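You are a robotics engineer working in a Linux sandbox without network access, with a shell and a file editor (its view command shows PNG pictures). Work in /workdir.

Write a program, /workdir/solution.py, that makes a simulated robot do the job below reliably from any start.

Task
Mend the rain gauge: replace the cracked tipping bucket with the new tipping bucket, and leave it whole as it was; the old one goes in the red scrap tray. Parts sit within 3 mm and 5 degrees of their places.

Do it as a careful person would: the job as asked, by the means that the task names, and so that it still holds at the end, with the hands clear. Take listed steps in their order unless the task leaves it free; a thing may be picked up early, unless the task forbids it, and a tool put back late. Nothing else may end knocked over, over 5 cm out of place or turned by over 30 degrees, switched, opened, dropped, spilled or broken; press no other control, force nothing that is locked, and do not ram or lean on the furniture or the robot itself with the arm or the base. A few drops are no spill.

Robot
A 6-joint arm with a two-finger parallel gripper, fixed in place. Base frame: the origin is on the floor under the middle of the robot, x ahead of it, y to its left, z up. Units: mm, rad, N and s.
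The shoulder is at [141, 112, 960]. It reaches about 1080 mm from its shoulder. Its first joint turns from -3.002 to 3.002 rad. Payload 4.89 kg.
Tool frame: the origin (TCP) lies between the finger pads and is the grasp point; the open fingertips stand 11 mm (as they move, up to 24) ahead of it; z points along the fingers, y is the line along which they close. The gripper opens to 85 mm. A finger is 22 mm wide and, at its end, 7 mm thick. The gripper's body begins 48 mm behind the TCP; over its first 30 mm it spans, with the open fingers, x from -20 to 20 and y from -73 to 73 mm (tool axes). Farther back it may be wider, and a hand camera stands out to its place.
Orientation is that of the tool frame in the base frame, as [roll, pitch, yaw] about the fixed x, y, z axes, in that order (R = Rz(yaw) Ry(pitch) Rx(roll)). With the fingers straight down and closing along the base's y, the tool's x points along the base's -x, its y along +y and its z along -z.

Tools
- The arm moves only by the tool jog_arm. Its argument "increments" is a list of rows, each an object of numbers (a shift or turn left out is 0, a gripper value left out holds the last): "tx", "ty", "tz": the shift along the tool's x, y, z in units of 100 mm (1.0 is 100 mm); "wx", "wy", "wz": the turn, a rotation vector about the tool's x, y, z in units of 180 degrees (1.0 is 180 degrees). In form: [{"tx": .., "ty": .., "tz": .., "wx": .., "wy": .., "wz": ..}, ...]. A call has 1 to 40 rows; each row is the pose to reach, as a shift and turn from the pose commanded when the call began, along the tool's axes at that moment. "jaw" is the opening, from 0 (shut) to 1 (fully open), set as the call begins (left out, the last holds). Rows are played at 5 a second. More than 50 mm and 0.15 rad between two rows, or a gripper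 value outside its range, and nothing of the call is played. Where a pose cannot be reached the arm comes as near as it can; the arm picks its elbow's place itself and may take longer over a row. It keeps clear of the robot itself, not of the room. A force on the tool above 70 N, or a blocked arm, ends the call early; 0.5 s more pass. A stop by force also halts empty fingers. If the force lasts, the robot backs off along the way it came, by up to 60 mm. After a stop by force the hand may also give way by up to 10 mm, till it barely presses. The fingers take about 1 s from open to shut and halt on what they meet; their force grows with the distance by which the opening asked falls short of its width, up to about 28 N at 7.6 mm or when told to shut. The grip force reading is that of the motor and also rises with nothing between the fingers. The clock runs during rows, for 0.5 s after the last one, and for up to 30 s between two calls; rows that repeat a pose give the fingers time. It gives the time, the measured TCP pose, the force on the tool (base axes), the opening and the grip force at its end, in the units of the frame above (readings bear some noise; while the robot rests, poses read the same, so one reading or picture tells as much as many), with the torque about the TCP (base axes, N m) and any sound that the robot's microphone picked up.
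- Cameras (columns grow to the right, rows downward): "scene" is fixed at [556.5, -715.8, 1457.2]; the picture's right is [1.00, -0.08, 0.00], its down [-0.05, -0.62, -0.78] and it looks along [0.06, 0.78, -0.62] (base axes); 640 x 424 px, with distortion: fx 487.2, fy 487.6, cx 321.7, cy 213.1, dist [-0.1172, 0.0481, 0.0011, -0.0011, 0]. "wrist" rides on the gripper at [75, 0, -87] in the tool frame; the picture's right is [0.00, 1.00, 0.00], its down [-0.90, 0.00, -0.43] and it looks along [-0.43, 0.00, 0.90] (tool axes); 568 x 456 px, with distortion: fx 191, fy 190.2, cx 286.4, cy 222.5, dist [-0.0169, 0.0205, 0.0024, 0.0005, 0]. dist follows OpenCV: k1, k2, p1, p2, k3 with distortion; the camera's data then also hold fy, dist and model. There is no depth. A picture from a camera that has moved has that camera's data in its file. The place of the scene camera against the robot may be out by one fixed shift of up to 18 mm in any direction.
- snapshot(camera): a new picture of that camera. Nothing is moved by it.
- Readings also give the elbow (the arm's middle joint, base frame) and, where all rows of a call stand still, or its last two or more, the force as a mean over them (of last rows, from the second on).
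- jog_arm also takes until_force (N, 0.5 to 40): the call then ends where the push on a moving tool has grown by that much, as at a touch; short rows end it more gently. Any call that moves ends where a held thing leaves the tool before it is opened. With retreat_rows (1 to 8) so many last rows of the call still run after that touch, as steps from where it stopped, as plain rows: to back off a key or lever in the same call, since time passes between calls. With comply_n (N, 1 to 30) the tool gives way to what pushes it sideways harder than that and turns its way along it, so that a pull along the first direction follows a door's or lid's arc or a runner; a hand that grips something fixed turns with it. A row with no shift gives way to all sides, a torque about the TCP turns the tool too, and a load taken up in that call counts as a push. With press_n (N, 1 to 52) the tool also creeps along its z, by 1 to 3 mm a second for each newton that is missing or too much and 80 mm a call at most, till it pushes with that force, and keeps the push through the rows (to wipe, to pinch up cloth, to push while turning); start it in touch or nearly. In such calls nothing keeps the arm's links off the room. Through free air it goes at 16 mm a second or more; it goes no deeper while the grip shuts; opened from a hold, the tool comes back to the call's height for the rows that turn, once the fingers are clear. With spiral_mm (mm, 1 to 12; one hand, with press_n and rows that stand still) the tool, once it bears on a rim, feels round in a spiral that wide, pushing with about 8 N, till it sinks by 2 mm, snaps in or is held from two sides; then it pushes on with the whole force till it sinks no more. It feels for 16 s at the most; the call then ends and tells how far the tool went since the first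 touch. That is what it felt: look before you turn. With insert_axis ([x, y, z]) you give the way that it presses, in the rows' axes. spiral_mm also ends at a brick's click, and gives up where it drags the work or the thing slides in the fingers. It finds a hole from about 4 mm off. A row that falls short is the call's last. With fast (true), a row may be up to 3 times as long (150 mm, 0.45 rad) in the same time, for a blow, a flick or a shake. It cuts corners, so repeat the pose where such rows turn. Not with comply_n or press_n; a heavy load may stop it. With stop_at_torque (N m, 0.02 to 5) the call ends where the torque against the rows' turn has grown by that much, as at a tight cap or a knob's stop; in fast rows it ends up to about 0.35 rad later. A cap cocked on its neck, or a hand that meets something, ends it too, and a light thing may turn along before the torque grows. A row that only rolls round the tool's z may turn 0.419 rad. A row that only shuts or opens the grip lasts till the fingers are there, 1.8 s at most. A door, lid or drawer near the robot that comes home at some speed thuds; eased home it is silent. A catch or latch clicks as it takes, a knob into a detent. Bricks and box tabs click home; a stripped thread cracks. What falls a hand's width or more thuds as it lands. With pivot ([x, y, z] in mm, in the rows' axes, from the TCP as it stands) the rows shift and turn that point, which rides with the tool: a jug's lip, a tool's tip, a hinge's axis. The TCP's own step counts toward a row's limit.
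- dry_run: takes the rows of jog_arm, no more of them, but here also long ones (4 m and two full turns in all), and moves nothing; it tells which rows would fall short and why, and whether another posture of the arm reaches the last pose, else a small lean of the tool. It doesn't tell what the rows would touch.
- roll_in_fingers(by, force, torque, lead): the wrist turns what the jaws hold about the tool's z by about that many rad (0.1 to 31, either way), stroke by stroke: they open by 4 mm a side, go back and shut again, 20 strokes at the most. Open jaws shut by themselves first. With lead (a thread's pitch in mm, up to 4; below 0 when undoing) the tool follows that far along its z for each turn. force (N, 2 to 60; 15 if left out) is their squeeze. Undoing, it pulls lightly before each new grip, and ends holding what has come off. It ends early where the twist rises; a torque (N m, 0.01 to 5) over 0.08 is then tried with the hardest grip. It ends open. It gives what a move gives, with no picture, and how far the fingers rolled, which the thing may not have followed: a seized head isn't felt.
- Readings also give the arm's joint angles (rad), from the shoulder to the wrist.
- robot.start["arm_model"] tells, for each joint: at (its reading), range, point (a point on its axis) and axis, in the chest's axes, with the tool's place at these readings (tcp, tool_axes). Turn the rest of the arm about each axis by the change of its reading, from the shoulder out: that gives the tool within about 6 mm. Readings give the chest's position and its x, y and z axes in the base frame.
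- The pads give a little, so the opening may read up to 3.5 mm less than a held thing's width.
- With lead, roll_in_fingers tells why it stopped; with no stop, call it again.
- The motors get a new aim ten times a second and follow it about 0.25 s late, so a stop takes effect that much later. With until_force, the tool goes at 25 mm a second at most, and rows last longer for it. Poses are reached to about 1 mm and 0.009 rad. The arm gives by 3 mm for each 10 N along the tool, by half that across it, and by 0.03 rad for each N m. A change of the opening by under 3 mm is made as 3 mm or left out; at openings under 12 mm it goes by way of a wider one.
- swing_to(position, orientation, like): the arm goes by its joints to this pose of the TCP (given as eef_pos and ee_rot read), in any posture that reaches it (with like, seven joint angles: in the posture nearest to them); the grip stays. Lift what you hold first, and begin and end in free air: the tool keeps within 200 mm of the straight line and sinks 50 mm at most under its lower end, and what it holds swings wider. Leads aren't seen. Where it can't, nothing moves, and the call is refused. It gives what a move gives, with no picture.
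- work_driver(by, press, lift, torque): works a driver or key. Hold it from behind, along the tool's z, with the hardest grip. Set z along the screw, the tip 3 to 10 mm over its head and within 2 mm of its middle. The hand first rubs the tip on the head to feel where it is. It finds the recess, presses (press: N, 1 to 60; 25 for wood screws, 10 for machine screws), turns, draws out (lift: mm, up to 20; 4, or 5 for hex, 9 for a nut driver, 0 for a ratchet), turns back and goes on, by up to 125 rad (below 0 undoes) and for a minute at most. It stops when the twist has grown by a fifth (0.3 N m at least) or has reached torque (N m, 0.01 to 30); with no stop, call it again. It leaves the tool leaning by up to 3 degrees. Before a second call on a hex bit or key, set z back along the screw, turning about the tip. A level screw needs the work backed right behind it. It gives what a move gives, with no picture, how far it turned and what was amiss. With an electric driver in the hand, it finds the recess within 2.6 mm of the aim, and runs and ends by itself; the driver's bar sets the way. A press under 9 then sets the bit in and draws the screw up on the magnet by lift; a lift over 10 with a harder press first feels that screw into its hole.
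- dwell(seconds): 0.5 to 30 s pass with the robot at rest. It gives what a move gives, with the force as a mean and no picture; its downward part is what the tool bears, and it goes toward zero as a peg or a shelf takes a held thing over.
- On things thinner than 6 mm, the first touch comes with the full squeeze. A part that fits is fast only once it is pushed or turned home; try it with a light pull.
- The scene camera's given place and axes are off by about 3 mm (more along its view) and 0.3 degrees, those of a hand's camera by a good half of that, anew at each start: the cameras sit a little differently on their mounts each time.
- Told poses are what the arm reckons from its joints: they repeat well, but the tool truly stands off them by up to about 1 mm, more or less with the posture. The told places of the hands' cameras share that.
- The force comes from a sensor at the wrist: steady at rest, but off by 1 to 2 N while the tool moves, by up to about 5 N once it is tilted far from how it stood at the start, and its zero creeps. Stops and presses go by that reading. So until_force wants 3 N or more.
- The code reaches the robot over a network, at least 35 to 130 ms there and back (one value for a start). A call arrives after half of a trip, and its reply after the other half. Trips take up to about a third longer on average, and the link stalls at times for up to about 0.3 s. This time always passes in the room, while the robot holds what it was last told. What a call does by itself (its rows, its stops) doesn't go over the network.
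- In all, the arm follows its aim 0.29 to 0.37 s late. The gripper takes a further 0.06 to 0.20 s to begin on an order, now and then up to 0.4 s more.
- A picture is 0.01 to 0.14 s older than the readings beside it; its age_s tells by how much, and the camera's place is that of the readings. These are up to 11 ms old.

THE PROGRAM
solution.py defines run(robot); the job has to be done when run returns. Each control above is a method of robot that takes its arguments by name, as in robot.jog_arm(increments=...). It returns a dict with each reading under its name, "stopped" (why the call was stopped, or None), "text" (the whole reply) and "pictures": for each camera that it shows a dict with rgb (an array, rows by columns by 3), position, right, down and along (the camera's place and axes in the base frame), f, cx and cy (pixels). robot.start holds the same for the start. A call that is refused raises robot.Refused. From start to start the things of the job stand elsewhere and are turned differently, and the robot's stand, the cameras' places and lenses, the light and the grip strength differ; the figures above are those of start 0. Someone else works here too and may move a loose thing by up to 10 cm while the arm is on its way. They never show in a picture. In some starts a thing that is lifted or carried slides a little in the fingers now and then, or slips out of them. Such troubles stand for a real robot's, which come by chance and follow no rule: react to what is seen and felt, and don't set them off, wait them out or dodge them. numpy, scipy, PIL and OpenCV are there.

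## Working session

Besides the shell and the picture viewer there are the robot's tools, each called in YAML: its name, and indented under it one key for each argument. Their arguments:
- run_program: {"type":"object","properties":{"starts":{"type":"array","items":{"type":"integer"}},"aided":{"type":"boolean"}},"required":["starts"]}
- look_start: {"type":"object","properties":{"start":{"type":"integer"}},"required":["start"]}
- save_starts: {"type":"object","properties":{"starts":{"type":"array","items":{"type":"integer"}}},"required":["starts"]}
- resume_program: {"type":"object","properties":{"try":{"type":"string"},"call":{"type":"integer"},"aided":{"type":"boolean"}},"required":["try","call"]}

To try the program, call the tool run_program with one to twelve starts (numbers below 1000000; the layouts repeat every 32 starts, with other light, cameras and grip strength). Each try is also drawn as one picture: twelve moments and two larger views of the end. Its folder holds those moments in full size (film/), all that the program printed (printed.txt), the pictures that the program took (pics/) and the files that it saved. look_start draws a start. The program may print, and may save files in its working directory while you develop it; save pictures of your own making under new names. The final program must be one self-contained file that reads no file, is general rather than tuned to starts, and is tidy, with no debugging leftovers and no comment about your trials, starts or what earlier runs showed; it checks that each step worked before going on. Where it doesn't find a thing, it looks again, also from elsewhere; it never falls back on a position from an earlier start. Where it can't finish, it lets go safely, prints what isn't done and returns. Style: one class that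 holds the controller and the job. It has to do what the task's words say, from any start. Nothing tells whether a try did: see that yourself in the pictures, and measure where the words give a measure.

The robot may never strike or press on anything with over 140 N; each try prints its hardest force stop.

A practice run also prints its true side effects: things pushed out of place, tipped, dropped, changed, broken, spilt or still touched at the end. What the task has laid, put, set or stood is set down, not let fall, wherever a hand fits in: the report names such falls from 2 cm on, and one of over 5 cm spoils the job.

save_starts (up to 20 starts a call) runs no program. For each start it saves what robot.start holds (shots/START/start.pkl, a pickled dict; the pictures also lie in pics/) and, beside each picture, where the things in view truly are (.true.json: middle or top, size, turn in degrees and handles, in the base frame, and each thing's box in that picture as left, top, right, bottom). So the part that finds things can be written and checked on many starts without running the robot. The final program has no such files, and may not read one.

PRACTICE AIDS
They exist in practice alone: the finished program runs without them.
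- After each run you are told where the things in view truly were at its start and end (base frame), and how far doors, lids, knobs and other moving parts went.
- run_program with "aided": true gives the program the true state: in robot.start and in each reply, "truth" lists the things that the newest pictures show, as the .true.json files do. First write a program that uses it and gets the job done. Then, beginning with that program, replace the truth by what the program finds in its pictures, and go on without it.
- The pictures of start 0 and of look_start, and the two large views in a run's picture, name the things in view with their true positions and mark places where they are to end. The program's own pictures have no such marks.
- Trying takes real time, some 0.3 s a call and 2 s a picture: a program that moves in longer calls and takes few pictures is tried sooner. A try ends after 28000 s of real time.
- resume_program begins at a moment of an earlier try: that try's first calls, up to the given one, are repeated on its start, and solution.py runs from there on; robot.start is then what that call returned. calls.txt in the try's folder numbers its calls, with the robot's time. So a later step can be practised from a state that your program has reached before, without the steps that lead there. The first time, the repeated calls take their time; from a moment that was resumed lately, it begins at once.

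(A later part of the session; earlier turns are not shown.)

```bash
cd /workdir; cat dev/vision.py
```

```text
"""Mend the rain gauge.

The funnel cover and the pivot clip are pulled off and stood on the board, the cracked bucket is
set down in the scrap tray, the new bucket is laid in the notches, and clip and cover are pressed
home again. Things are found by fitting the outlines of their shapes to the wrist camera's
pictures. Poses are 4x4 matrices in the base frame; lengths are in mm and angles in rad.
"""
from collections import Counter, namedtuple
from itertools import product
from types import SimpleNamespace

import cv2
import numpy as np
from numpy.linalg import inv, norm
from scipy.ndimage import gaussian_filter1d, map_coordinates
from scipy.spatial.transform import Rotation


# ---------------------------------------------------------------- poses and solids

def frame(shift=(0, 0, 0), turn=(0, 0, 0)):
    pose = np.eye(4)
    pose[:3, :3] = cv2.Rodrigues(np.array(turn, float))[0]
    pose[:3, 3] = shift
    return pose


HALF_TURN = frame(turn=(0, 0, np.pi))


def level(xy, z, yaw):
    return frame((xy[0], xy[1], z), (0, 0, yaw))


def raised(pose, by):
    return frame((0, 0, by)) @ pose


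def apply(pose, points):
    return np.asarray(points) @ pose[:3, :3].T + pose[:3, 3]


def turn_of(pose):
    return Rotation.from_matrix(pose[:3, :3]).as_rotvec()


def lean_of(axis):
    """The least turn that takes a plumb line to this unit vector's line."""
    x, y, z = axis * np.copysign(1, axis[2])
    return np.array([-y, x, 0]) / np.sinc(np.arccos(min(z, 1)) / np.pi)


def yaw_of(pose):
    x, y = (frame(turn=-lean_of(pose[:3, 2])) @ pose)[:2, 0]
    return np.arctan2(y, x)


def wrap(angle):
    return (angle + np.pi) % (2 * np.pi) - np.pi


def apart(a, b):
    """Distance and angle between two poses."""
    return norm(a[:3, 3] - b[:3, 3]), norm(turn_of(inv(a) @ b))


def twin_near(pose, other):
    """A pose or its half-turned twin, whichever is turned more like the other pose."""
    return min(pose, pose @ HALF_TURN, key=lambda twin: apart(twin, other)[1])


def alike(pose, other, distance, angle):
    """Whether two poses agree, give or take a half turn."""
    return np.less(apart(twin_near(pose, other), other), (distance, angle)).all()


def laid(pose, corners, z):
    """A solid's pose, tipped onto the side that faces down most and set on a floor at height z."""
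    middle = apply(pose, corners.mean(0))
    pose = frame(middle, -lean_of(pose[:3, abs(pose[2, :3]).argmax()])) @ frame(-middle) @ pose
    return raised(pose, z - apply(pose, corners)[:, 2].min())


def box(xs, ys, zs):
    return np.array(list(product(xs, ys, zs)), float)


def prism(profile, ys):
    return np.array([(x, y, z) for x, z in profile for y in ys], float)


def hand_solids(width):
    """The gripper in the tool frame, as far as the wrist camera sees it."""
    half = width / 2
    tip = np.sqrt(57.2 ** 2 - (half - 5) ** 2) - 32.2
    solids = [box((-40, 24), (-75, 75), (-46, -70))]
    for side in (-1, 1):
        links = [box((-11.5, 11.5), (half, half + 7.5), (tip, tip - 38)),
                 box((-8, 8), (half + 6, half + 16), (tip - 12, tip - 38)),
                 box((-14, 14), (half + 6, half + 34), (tip - 30, tip - 58)),
                 np.r_[box((-20, 20), (half + 1, half + 15), (tip - 37, tip - 48)),
                       box((-20, 20), (6, 20), (-58, -66))]]
        solids += [link * (1, side, 1) for link in links]
    return solids


# ---------------------------------------------------------------- the bench and the kit

BOARD_Z = 738.0
BOARD_SIZE = np.array([820.0, 360.0])

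# Shapes are unions of convex solids, with the origin under the middle of the thing. The cover is
# known by its dark mouth and the base by its drain slits.
MOUTH = [box((-59.8, 59.8), (-24.8, 24.8), (80,))]
SLITS = [box((x - 1, x + 1), (-13, 13), (22,)) for x in (-51, -47, -43, -39, 39, 43, 47, 51)]
LEG = [(-7.2, 0), (7.2, 0), (8, 3), (8, 41.6), (-8, 41.6), (-8, 3)]
BRIDGE = ([box((-8, 8), (-23, 23), (35.2, 41.6))]
          + [prism(LEG, (19.8 * side, 23 * side)) for side in (-1, 1)]
          + [box((-8, 8), (13.8 * side, 22 * side), (16.5, 19.5)) for side in (-1, 1)])
WALL = [(-36, 0), (36, 0), (36, 3.5), (3, 23), (-3, 23), (-36, 3.5)]
BUCKET = ([box((-36, 36), (-12, 12), (0, 1)), box((-0.75, 0.75), (-12, 12), (0, 23))]
          + [prism(WALL, (10.5 * side, 12 * side)) for side in (-1, 1)])
PAN = [box((-65, 65), (-45, 45), (0, 30))]
PLATE = [box((-85, 85), (-45, 45), (0, 15))]

# Weights of red, green and blue that make a thing stand out from what is behind it.
DARK, LIGHT = (-0.33, -0.33, -0.33), (0.33, 0.33, 0.33)
RED, BLUE, YELLOW = (1, -1, 0), (-1.8, 0, 1.5), (0, 1.5, -1.5)

BASE, COVER, CLIP = 'gauge base', 'funnel cover', 'pivot clip'
OLD, NEW, TRAY = 'cracked bucket', 'new bucket', 'scrap tray'

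# A way to take a fallen part: the axis along which the fingers close, the width there, the point at
# which they aim, how far the TCP stays behind it, and the part's tilts that allow this.
Pinch = namedtuple('Pinch', 'across width aim back tilts', defaults=[8, (0, np.pi)])
COVER_PINCHES = [Pinch(1, 54, (0, 0, 40)), Pinch(2, 80, (0, 0, 40))]
CLIP_PINCHES = [Pinch(1, 46, (0, 0, 20), 12), Pinch(0, 16, (0, 0, 20)), Pinch(2, 6.4, (0, 0, 38.4))]
BUCKET_PINCHES = [Pinch(1, 24, (0, 0, 8), 27.5, (0, 1)), Pinch(1, 24, (20, 0, 6), 21),
                  Pinch(1, 24, (-20, 0, 6), 21), Pinch(0, 72, (0, 0, 8), 8, (0.8, 2.3))]

# proof: the share of the outline that a picture must confirm; home: height of a part's foot over
# the board when it sits in the gauge; hover: how far over that it is still free of its guides;
# grip: height of the TCP over the foot; hub: height of the point about which it rocks in its seat.
THINGS = {
    BASE: SimpleNamespace(shape=SLITS, colour=DARK, proof=0.55, size=(170, 90, 38)),
    TRAY: SimpleNamespace(shape=PAN, colour=RED, size=(130, 90, 30)),
    COVER: SimpleNamespace(shape=MOUTH, colour=DARK, proof=0.55, size=(124, 54, 80),
                           home=16.4, hover=12, grip=58, hub=40, pinches=COVER_PINCHES),
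    CLIP: SimpleNamespace(shape=BRIDGE, colour=BLUE, proof=0.6, size=(16, 46, 42),
                          home=22, hover=20, grip=32, hub=20, pinches=CLIP_PINCHES),
    OLD: SimpleNamespace(shape=BUCKET, colour=YELLOW, proof=0.6, size=(72, 24, 23),
                         home=30, hover=14, grip=35.5, hub=8, pinches=BUCKET_PINCHES),
    NEW: SimpleNamespace(shape=BUCKET, colour=DARK, proof=0.45, size=(72, 24, 23),
                         home=30, hover=14, grip=35.5, hub=8, pinches=BUCKET_PINCHES),
}

# A fallen cover is known by the bright side, end or rim that it turns up; lie is its pose under
# that face, but for the way in which its mouth points.
FACES = [SimpleNamespace(shape=[box((-x, x), (-y, y), (z,))], colour=LIGHT, proof=0.7,
                         lie=frame((0, 0, z / 2), turn) @ frame((0, 0, -40)))
         for x, y, z, turn in ((62, 40, 54, (np.pi / 2, 0, 0)), (40, 27, 124, (0, np.pi / 2, 0)),
                               (62, 27, 80, (0, 0, 0)))]
OVERTURNED = frame((0, 0, 80), (np.pi, 0, 0))


def bulk(name):
    """The corners of a convex solid that holds a thing."""
    x, y, z = THINGS[name].size
    if name in (COVER, BASE):
        return box((-x / 2, x / 2), (-y / 2, y / 2), (0, z))
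    return np.concatenate(THINGS[name].shape)


def centre_of(solids):
    return np.concatenate(solids).mean(0)


# ---------------------------------------------------------------- pictures

def make_view(picture, mount=np.eye(4)):
    """A picture with its camera; mount corrects the camera's told pose."""
    told = frame(picture['position'])
    told[:3, :3] = np.array([picture['right'], picture['down'], picture['along']]).T
    rgb = picture['rgb'].astype(np.float32)
    return SimpleNamespace(
        rgb=rgb, told=told, camera=told @ mount, hidden=np.zeros(rgb.shape[:2], bool),
        focus=np.array([picture['f'], picture.get('fy', picture['f'])]),
        centre=np.array([picture['cx'], picture['cy']]) - 0.5, dist=picture.get('dist', [0] * 5))


def project(view, points, camera=None):
    camera = view.camera if camera is None else camera
    local = (points - camera[:3, 3]) @ camera[:3, :3]
    x, y = (np.clip(local[..., k] / np.maximum(local[..., 2], 1), -2.5, 2.5) for k in (0, 1))
    k1, k2, p1, p2, k3 = view.dist
    r = x * x + y * y
    gain = 1 + r * (k1 + r * (k2 + r * k3))
    bent = np.stack([x * gain + 2 * p1 * x * y + p2 * (r + 2 * x * x),
                     y * gain + 2 * p2 * x * y + p1 * (r + 2 * y * y)], -1)
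    return bent * view.focus + view.centre


def ground(view, pixels, z):
    """Where the rays through these pixels meet the level plane at height z."""
    flat = (np.asarray(pixels) - view.centre) / view.focus
    rays = np.concatenate([flat, np.ones_like(flat[..., :1])], -1) @ view.camera[:3, :3].T
    return view.camera[:3, 3] + rays * (z - view.camera[2, 3]) / np.minimum(rays[..., 2:], -1e-3)


def paint(view, solids, pose, grow=0):
    """The pixels that these solids cover."""
    mask = np.zeros(view.hidden.shape, np.uint8)
    for solid in solids:
        hull = cv2.convexHull(np.float32(project(view, apply(pose, solid))))
        cv2.fillConvexPoly(mask, np.int32(np.round(hull * 8)), 1, shift=3)
    return cv2.dilate(mask, np.ones((2 * grow + 1,) * 2, np.uint8)) > 0


def grid(half, step, yaw=0.0):
    """The points of a square raster, in axes that are turned by yaw."""
    ticks = np.arange(-(half // step), half // step + 1) * step
    return np.stack(np.meshgrid(ticks, ticks), -1) @ frame(turn=(0, 0, yaw))[:2, :2]


def from_above(view, xy, z):
    """The logarithm of the colours seen at these points of a level plane, and which are seen."""
    u, v = np.float32(np.moveaxis(project(view, np.dstack([xy, np.full(xy.shape[:2], z)])), -1, 0))
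    seen = cv2.remap(np.float32(~view.hidden), u, v, cv2.INTER_LINEAR) > 0.99
    return np.log(cv2.remap(view.rgb, u, v, cv2.INTER_LINEAR) + 10), seen


def scan(view, name, z, around, half, yaws):
    """Search a level plane for the dark openings of the cover or the base: pose and score."""
    shape, step, band = THINGS[name].shape, *((2.0, 3.0) if name == COVER else (1.0, 2.0))
    xy = grid(half + 70, step) + around
    colours, seen = from_above(view, xy, z + shape[0][0, 2])
    light = np.where(seen, colours.mean(2), np.median(colours)).astype(np.float32)
    best = (None, -np.inf)
    for yaw in yaws:
        local = grid(70, step, yaw)
        depth = np.max([np.min(np.ptp(hole[:, :2], axis=0) / 2 - abs(local - hole[:, :2].mean(0)), -1)
                        for hole in shape], 0)
        inner = np.clip(depth / step + 0.5, 0, 1)
        outer = np.clip((depth + band) / step + 0.5, 0, 1) - inner
        x, y = local[..., 0], local[..., 1]
        ends = abs(x) - abs(y) > 35 if name == COVER else np.ones_like(x, bool)
        sectors = [m for m in (ends & (x > 0), ends & (x < 0), ~ends & (y > 0), ~ends & (y < 0)) if m.any()]
        lip = inner * (depth < 2.5 * band)
        contrasts = [cv2.filter2D(light, -1, outer * m / (outer * m).sum() - lip * m / (lip * m).sum() / 2
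                                  - inner / inner.sum() / 2) for m in sectors]
        score = (np.min(contrasts, 0) + np.mean(contrasts, 0)) / 2 * seen
        peak = np.unravel_index(score.argmax(), score.shape)
        if score[peak] > best[1]:
            best = (level(xy[peak], z, yaw), score[peak])
    return best


def find_board(views, gauge):
    """The pose of the grey board under the gauge, from its contrast with the wooden bench."""
    step = 4.0
    xy = grid(800, step)
    ring = abs(norm(xy, axis=2) - 145) < 45
    inside = outside = np.zeros(ring.shape, np.float32)
    for view in views:
        colours, seen = from_above(view, xy + gauge, BOARD_Z)
        light, warmth = colours.mean(2), colours[..., 0] - colours[..., 2]
        counts, lights, warmths = np.histogram2d(light[seen & ring], warmth[seen & ring], (40, 60),
                                                 ((3.5, 5.6), (-0.6, 0.9)))
        i, j = np.unravel_index(cv2.GaussianBlur(counts, (0, 0), 1.5).argmax(), counts.shape)
        light, warmth = light - lights[i:i + 2].mean(), warmth - warmths[j:j + 2].mean()
        grey = np.float32(seen & (abs(light) < 0.3) & (abs(warmth) < 0.12))
        wood = np.float32(seen & (warmth > 0.25) & (light > -0.3))
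        inside = inside + grey - 2 * wood - np.float32(seen & (light < -0.6)) / 2
        outside = outside + wood - grey
    middle = len(xy) // 2
    holds_gauge = (abs(xy) < BOARD_SIZE / 2 - 30).all(2)
    best = (None, -np.inf)
    for degrees in range(180):
        spin = cv2.getRotationMatrix2D((middle, middle), degrees, 1)
        score = 0
        for evidence, margin in ((inside - outside, 0), (outside, 40)):
            window = tuple(int(side / step) | 1 for side in BOARD_SIZE + margin)
            score = score + cv2.boxFilter(cv2.warpAffine(evidence, spin, ring.shape), -1, window,
                                          normalize=False, borderType=cv2.BORDER_CONSTANT)
        peak = np.unravel_index(np.where(holds_gauge, score, -np.inf).argmax(), score.shape)
        if score[peak] > best[1]:
            best = (level(gauge, BOARD_Z, np.radians(degrees)) @ frame((*xy[peak], 0)), score[peak])
    return best[0]


def outline(view, solids, pose):
    """Visible points on a shape's outline (in its own frame) and their normals in the picture."""
    hulls, points, normals, owners = [], [np.zeros((0, 3))], [np.zeros((0, 2))], []
    for owner, solid in enumerate(solids):
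        pixels = project(view, apply(pose, solid))
        starts = cv2.convexHull(np.float32(pixels), returnPoints=False)[:, 0]
        ends = np.roll(starts, -1)
        sides = pixels[ends] - pixels[starts]
        lengths = np.maximum(norm(sides, axis=1), 1e-6)
        outward = sides[:, ::-1] * (1, -1) / lengths[:, None]
        outward *= np.sign(((pixels[starts] - pixels.mean(0)) * outward).sum())
        hulls.append((outward, (outward * pixels[starts]).sum(1)))
        for start, end, length, normal in zip(starts, ends, lengths, outward):
            if length > 1:
                count = int(np.clip((length - 1) / 2, 1, 200))
                along = 0.5 + (np.arange(count)[:, None] - (count - 1) / 2) * (length - 1) / count / length
                points.append(solid[start] + along * (solid[end] - solid[start]))
                normals.append(np.tile(normal, (len(along), 1)))
                owners += [owner] * len(along)
    points, normals = np.concatenate(points), np.concatenate(normals)
    pixels = project(view, apply(pose, points))
    keep = ((pixels > 4) & (pixels < np.array(view.hidden.shape[::-1]) - 5)).all(1)
    keep[keep] = ~view.hidden[tuple(np.int32(pixels[keep, ::-1] + 0.5).T)]
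    for (owner, (outward, limits)), step in product(enumerate(hulls), (0.5, 1.5)):
        keep &= (np.array(owners) == owner) | (((pixels + step * normals) @ outward.T - limits).max(1) > 0)
    return points[keep], normals[keep]


def find_edges(image, pixels, normals, reach):
    """Along each normal, how far off the image falls most steeply, and how steeply."""
    offsets = np.arange(-reach - 2, reach + 2.01, 0.25)
    profiles = 0
    for aside in (-0.8, 0, 0.8):
        line = (pixels + aside * normals[:, ::-1] * (-1, 1))[:, None] + offsets[:, None] * normals[:, None]
        profiles = profiles + map_coordinates(image, [line[..., 1], line[..., 0]], order=1, mode='nearest') / 3
    falls = -4 * gaussian_filter1d(profiles, 2.6, axis=1, order=1, mode='nearest')
    peaks = (falls >= np.roll(falls, 1, 1)) & (falls >= np.roll(falls, -1, 1)) & (abs(offsets) <= reach)
    merit = peaks * falls * np.exp(-0.5 * (offsets / (1.5 * reach)) ** 2)
    rows, best = np.arange(len(pixels)), np.clip(merit.argmax(1), 1, len(offsets) - 2)
    before, at, after = (falls[rows, best + k] for k in (-1, 0, 1))
    fraction = np.clip((before - after) / 2 / np.minimum(before - 2 * at + after, -1e-6), -0.5, 0.5)
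    return offsets[best] + fraction / 4, np.where(merit[rows, best] > 0, at, 0)


def fit_shape(views, solids, colour, pose, spread, mount_spread=(0,) * 6, reaches=(6, 4, 3, 2, 1.5, 1.5)):
    """Move a shape until its outline lies on the edges in all views.

    spread and mount_spread are the expected errors (three shifts, three turns) of the pose and
    of the camera's mount; the last unknown is how much blur swells the outline. The result holds
    the pose, the mount's correction, and the least share of the outline that a view confirms.
    """
    scale = np.maximum(np.r_[spread, mount_spread, 0.5], 1e-6)
    images = [view.rgb @ np.float32(colour) for view in views]
    state = np.zeros(13)

    def unpack(state):
        change = state * scale
        return pose @ frame(change[:3], change[3:6]), frame(change[6:9], change[9:12]), change[12]

    def misses(state):
        placed, mount, swell = unpack(state)
        return [(project(view, apply(placed, points), view.camera @ mount) * normals).sum(1) + swell - edges
                for view, points, normals, edges, _ in marks]

    for reach in reaches:
        placed, mount, swell = unpack(state)
        marks = []
        for view, image in zip(views, images):
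            points, normals = outline(view, solids, placed)
            pixels = project(view, apply(placed, points), view.camera @ mount) + swell * normals
            offsets, falls = find_edges(image, pixels, normals, reach)
            marks.append((view, points, normals, (pixels * normals).sum(1) + offsets, np.clip(falls / 4 - 1, 0, 1)))
        trust = np.concatenate([mark[4] for mark in marks])
        miss = np.concatenate(misses(state))
        slopes = np.stack([(np.concatenate(misses(state + nudge)) - miss) * 1e4 for nudge in np.eye(13) / 1e4], 1)
        miss -= slopes @ state
        for _ in range(6):
            weights = trust / 2 / (1 + (3 * (miss + slopes @ state) / reach) ** 2) ** 2
            state = -np.linalg.solve(slopes.T @ (slopes * weights[:, None]) + np.eye(13), slopes.T @ (weights * miss))
    support = min(((abs(miss) < 0.8) & (mark[4] > 0.5)).sum() / max(len(miss), 25)
                  for miss, mark in zip(misses(state), marks))
    placed, mount, _ = unpack(state)
    return SimpleNamespace(pose=placed, mount=mount, support=support)


def find_patches(view, thing, board):
    """Masks of a thing's colour on the board, whose grey serves as the white balance."""
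    colour = thing.colour
    pixels = np.stack(np.meshgrid(*map(np.arange, view.hidden.shape[::-1])), -1)
    off_board, beyond = ((abs(apply(inv(board), ground(view, pixels, z))[..., :2]) - BOARD_SIZE / 2).max(2)
                         for z in (BOARD_Z, BOARD_Z + thing.shape[0][0, 2] * (len(thing.shape) == 1)))
    bare = (off_board < -20) & ~view.hidden
    if not bare.any():
        return []
    rgb = cv2.GaussianBlur(view.rgb, (0, 0), 0.7) * 128 / np.median(view.rgb[bare], axis=0)
    if colour == DARK:
        masks = [(rgb.max(2) < limit) & (beyond < 0) for limit in (60, 90)]
    elif colour == LIGHT:
        masks = [(rgb.min(2) > limit) & (beyond < 20) for limit in (150, 175)]
    else:
        tinted = rgb @ colour / (rgb.mean(2) + 15) > {RED: 0.5, BLUE: 0.2, YELLOW: 0.3}[colour]
        masks = [tinted & (beyond < (-5 if colour == YELLOW else 40))]
    patches = []
    for mask in masks:
        mask = cv2.morphologyEx(np.uint8(mask & ~view.hidden), cv2.MORPH_CLOSE, np.ones((3, 3), np.uint8))
        for contour in cv2.findContours(mask, cv2.RETR_EXTERNAL, cv2.CHAIN_APPROX_NONE)[0]:
            in_picture = contour.min() > 0 and (contour < np.array(mask.shape[::-1]) - 1).all()
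            if in_picture and cv2.contourArea(contour) > 60:
                patches.append(cv2.drawContours(np.zeros_like(mask), [contour], 0, 1, -1) > 0)
    return patches


def centroid(mask):
    moments = cv2.moments(mask.view(np.uint8))
    return np.array([moments['m10'], moments['m01']]) / max(moments['m00'], 1)


def triangulate(views, pixels):
    """The point nearest to the rays through one pixel of each view."""
    rays = [ground(view, pixel, BOARD_Z) - view.camera[:3, 3] for view, pixel in zip(views, pixels)]
    across = [np.eye(3) - np.outer(ray, ray) / (ray @ ray) for ray in rays]
    return np.linalg.solve(sum(across), sum(a @ view.camera[:3, 3] for a, view in zip(across, views)))


def crop(view, patch):
    """The part of a view and of a patch's mask that surrounds the patch."""
    left, top, width, height = cv2.boundingRect(patch.view(np.uint8))
    corner = np.maximum((left - 30, top - 30), 0)
    window = np.s_[corner[1]:top + height + 30, corner[0]:left + width + 30]
    part = SimpleNamespace(**vars(view))
    part.rgb, part.hidden, part.centre = view.rgb[window], view.hidden[window], view.centre - corner
    return part, patch[window].copy()


def match_patches(views, patches, solids, turns, z=None):
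    """Lay a shape on one patch in each view, in each of these turns: a list of (overlap, pose).

    A single view needs the height z at which the shape stands.
    """
    def middle(masks):
        pixels = [centroid(mask) for mask in masks]
        return triangulate(views, pixels) if z is None else ground(views[0], pixels[0], z + centre[2])

    views, patches = zip(*map(crop, views, patches))
    centre = centre_of(solids)
    target = middle(patches)
    matches = []
    for turn in turns:
        pose = frame(target, turn) @ frame(-centre)
        for _ in range(5):
            wholes = [paint(view, solids, pose) for view in views]
            shown = [whole & ~view.hidden for whole, view in zip(wholes, views)]
            if not all(0.3 < mask.sum() / patch.sum() < 4 for mask, patch in zip(shown, patches)):
                break
            shift = target - middle(shown)
            pose = frame(shift) @ pose
            if norm(shift) < 1:
                break
        overlaps = [(mask & patch).sum() / max((mask | patch).sum(), 0.7 * whole.sum())
                    for whole, mask, patch in zip(wholes, shown, patches)]
        matches.append((np.mean(overlaps), pose))
    return sorted(matches, key=lambda match: -match[0])


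def likely_patches(view, thing, board, point):
    """The patches that are of about a thing's size, each with its place; the nearest to a point first."""
    centre, found = centre_of(thing.shape), []
    for patch in find_patches(view, thing, board):
        place = ground(view, centroid(patch), BOARD_Z + centre[2] + 5)
        ratio = patch.sum() / max(paint(view, thing.shape, frame(place - centre)).sum(), 1)
        if 0.3 < ratio < 3:
            found.append((norm(place[:2] - point[:2]) + 20 * abs(np.log(ratio)), patch, place))
    return [item[1:] for item in sorted(found, key=lambda item: item[0])]


def fit_freely(views, thing, board, point):
    """The pose of a thing that lies anyhow near this point, from several views, or None."""
    pairs = [(view, patch) for view in views for patch, place in likely_patches(view, thing, board, point)[:1]
             if norm(place[:2] - point[:2]) < 80]
    if len(pairs) < 2:
        return None
    views, patches = zip(*pairs)
    corners, centre = np.concatenate(thing.shape), centre_of(thing.shape)
    tilts = range(0, 181 if np.ptp(corners[:, 2]) else 61, 15)
    angles = [turn for turn in product(range(0, 360, 15), tilts, range(0, 180, 30)) if turn[1] % 180 or not turn[2]]
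    turns, guesses = Rotation.from_euler('ZYZ', angles, degrees=True).as_rotvec(), []
    for overlap, pose in match_patches(views, patches, thing.shape, turns):
        if overlap > 0.4 and len(guesses) < 12 and not any(alike(pose, other, 99, 0.4) for other in guesses):
            guesses.append(pose)

    def refine(guess, spread):
        axes = frame(apply(guess, centre))
        fit = fit_shape(views, [apply(inv(axes) @ guess, solid) for solid in thing.shape], thing.colour, axes,
                        spread, reaches=(8, 6, 4, 3, 2, 1.5, 1.5))
        fit.pose = fit.pose @ inv(axes) @ guess
        return fit

    fits = [refine(guess, (4, 4, 4, 0.2, 0.2, 0.2)) for guess in guesses]
    best = max(fits, key=lambda fit: fit.support, default=None)
    if best is None or best.support < thing.proof - 0.1 or norm(apply(best.pose, centre) - point) > 100:
        return None
    # Most things come to lie flat on the board, and then that pose is the surer one.
    flat = laid(best.pose, corners, BOARD_Z + corners[:, 2].min())
    if alike(flat, best.pose, 10, 0.25):
        fit = refine(flat, (3, 3, 0, 0, 0, 0.1))
        if fit.support > best.support - 0.15 or alike(flat, best.pose, 5, 0.09):
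            return fit.pose
    return best.pose
```

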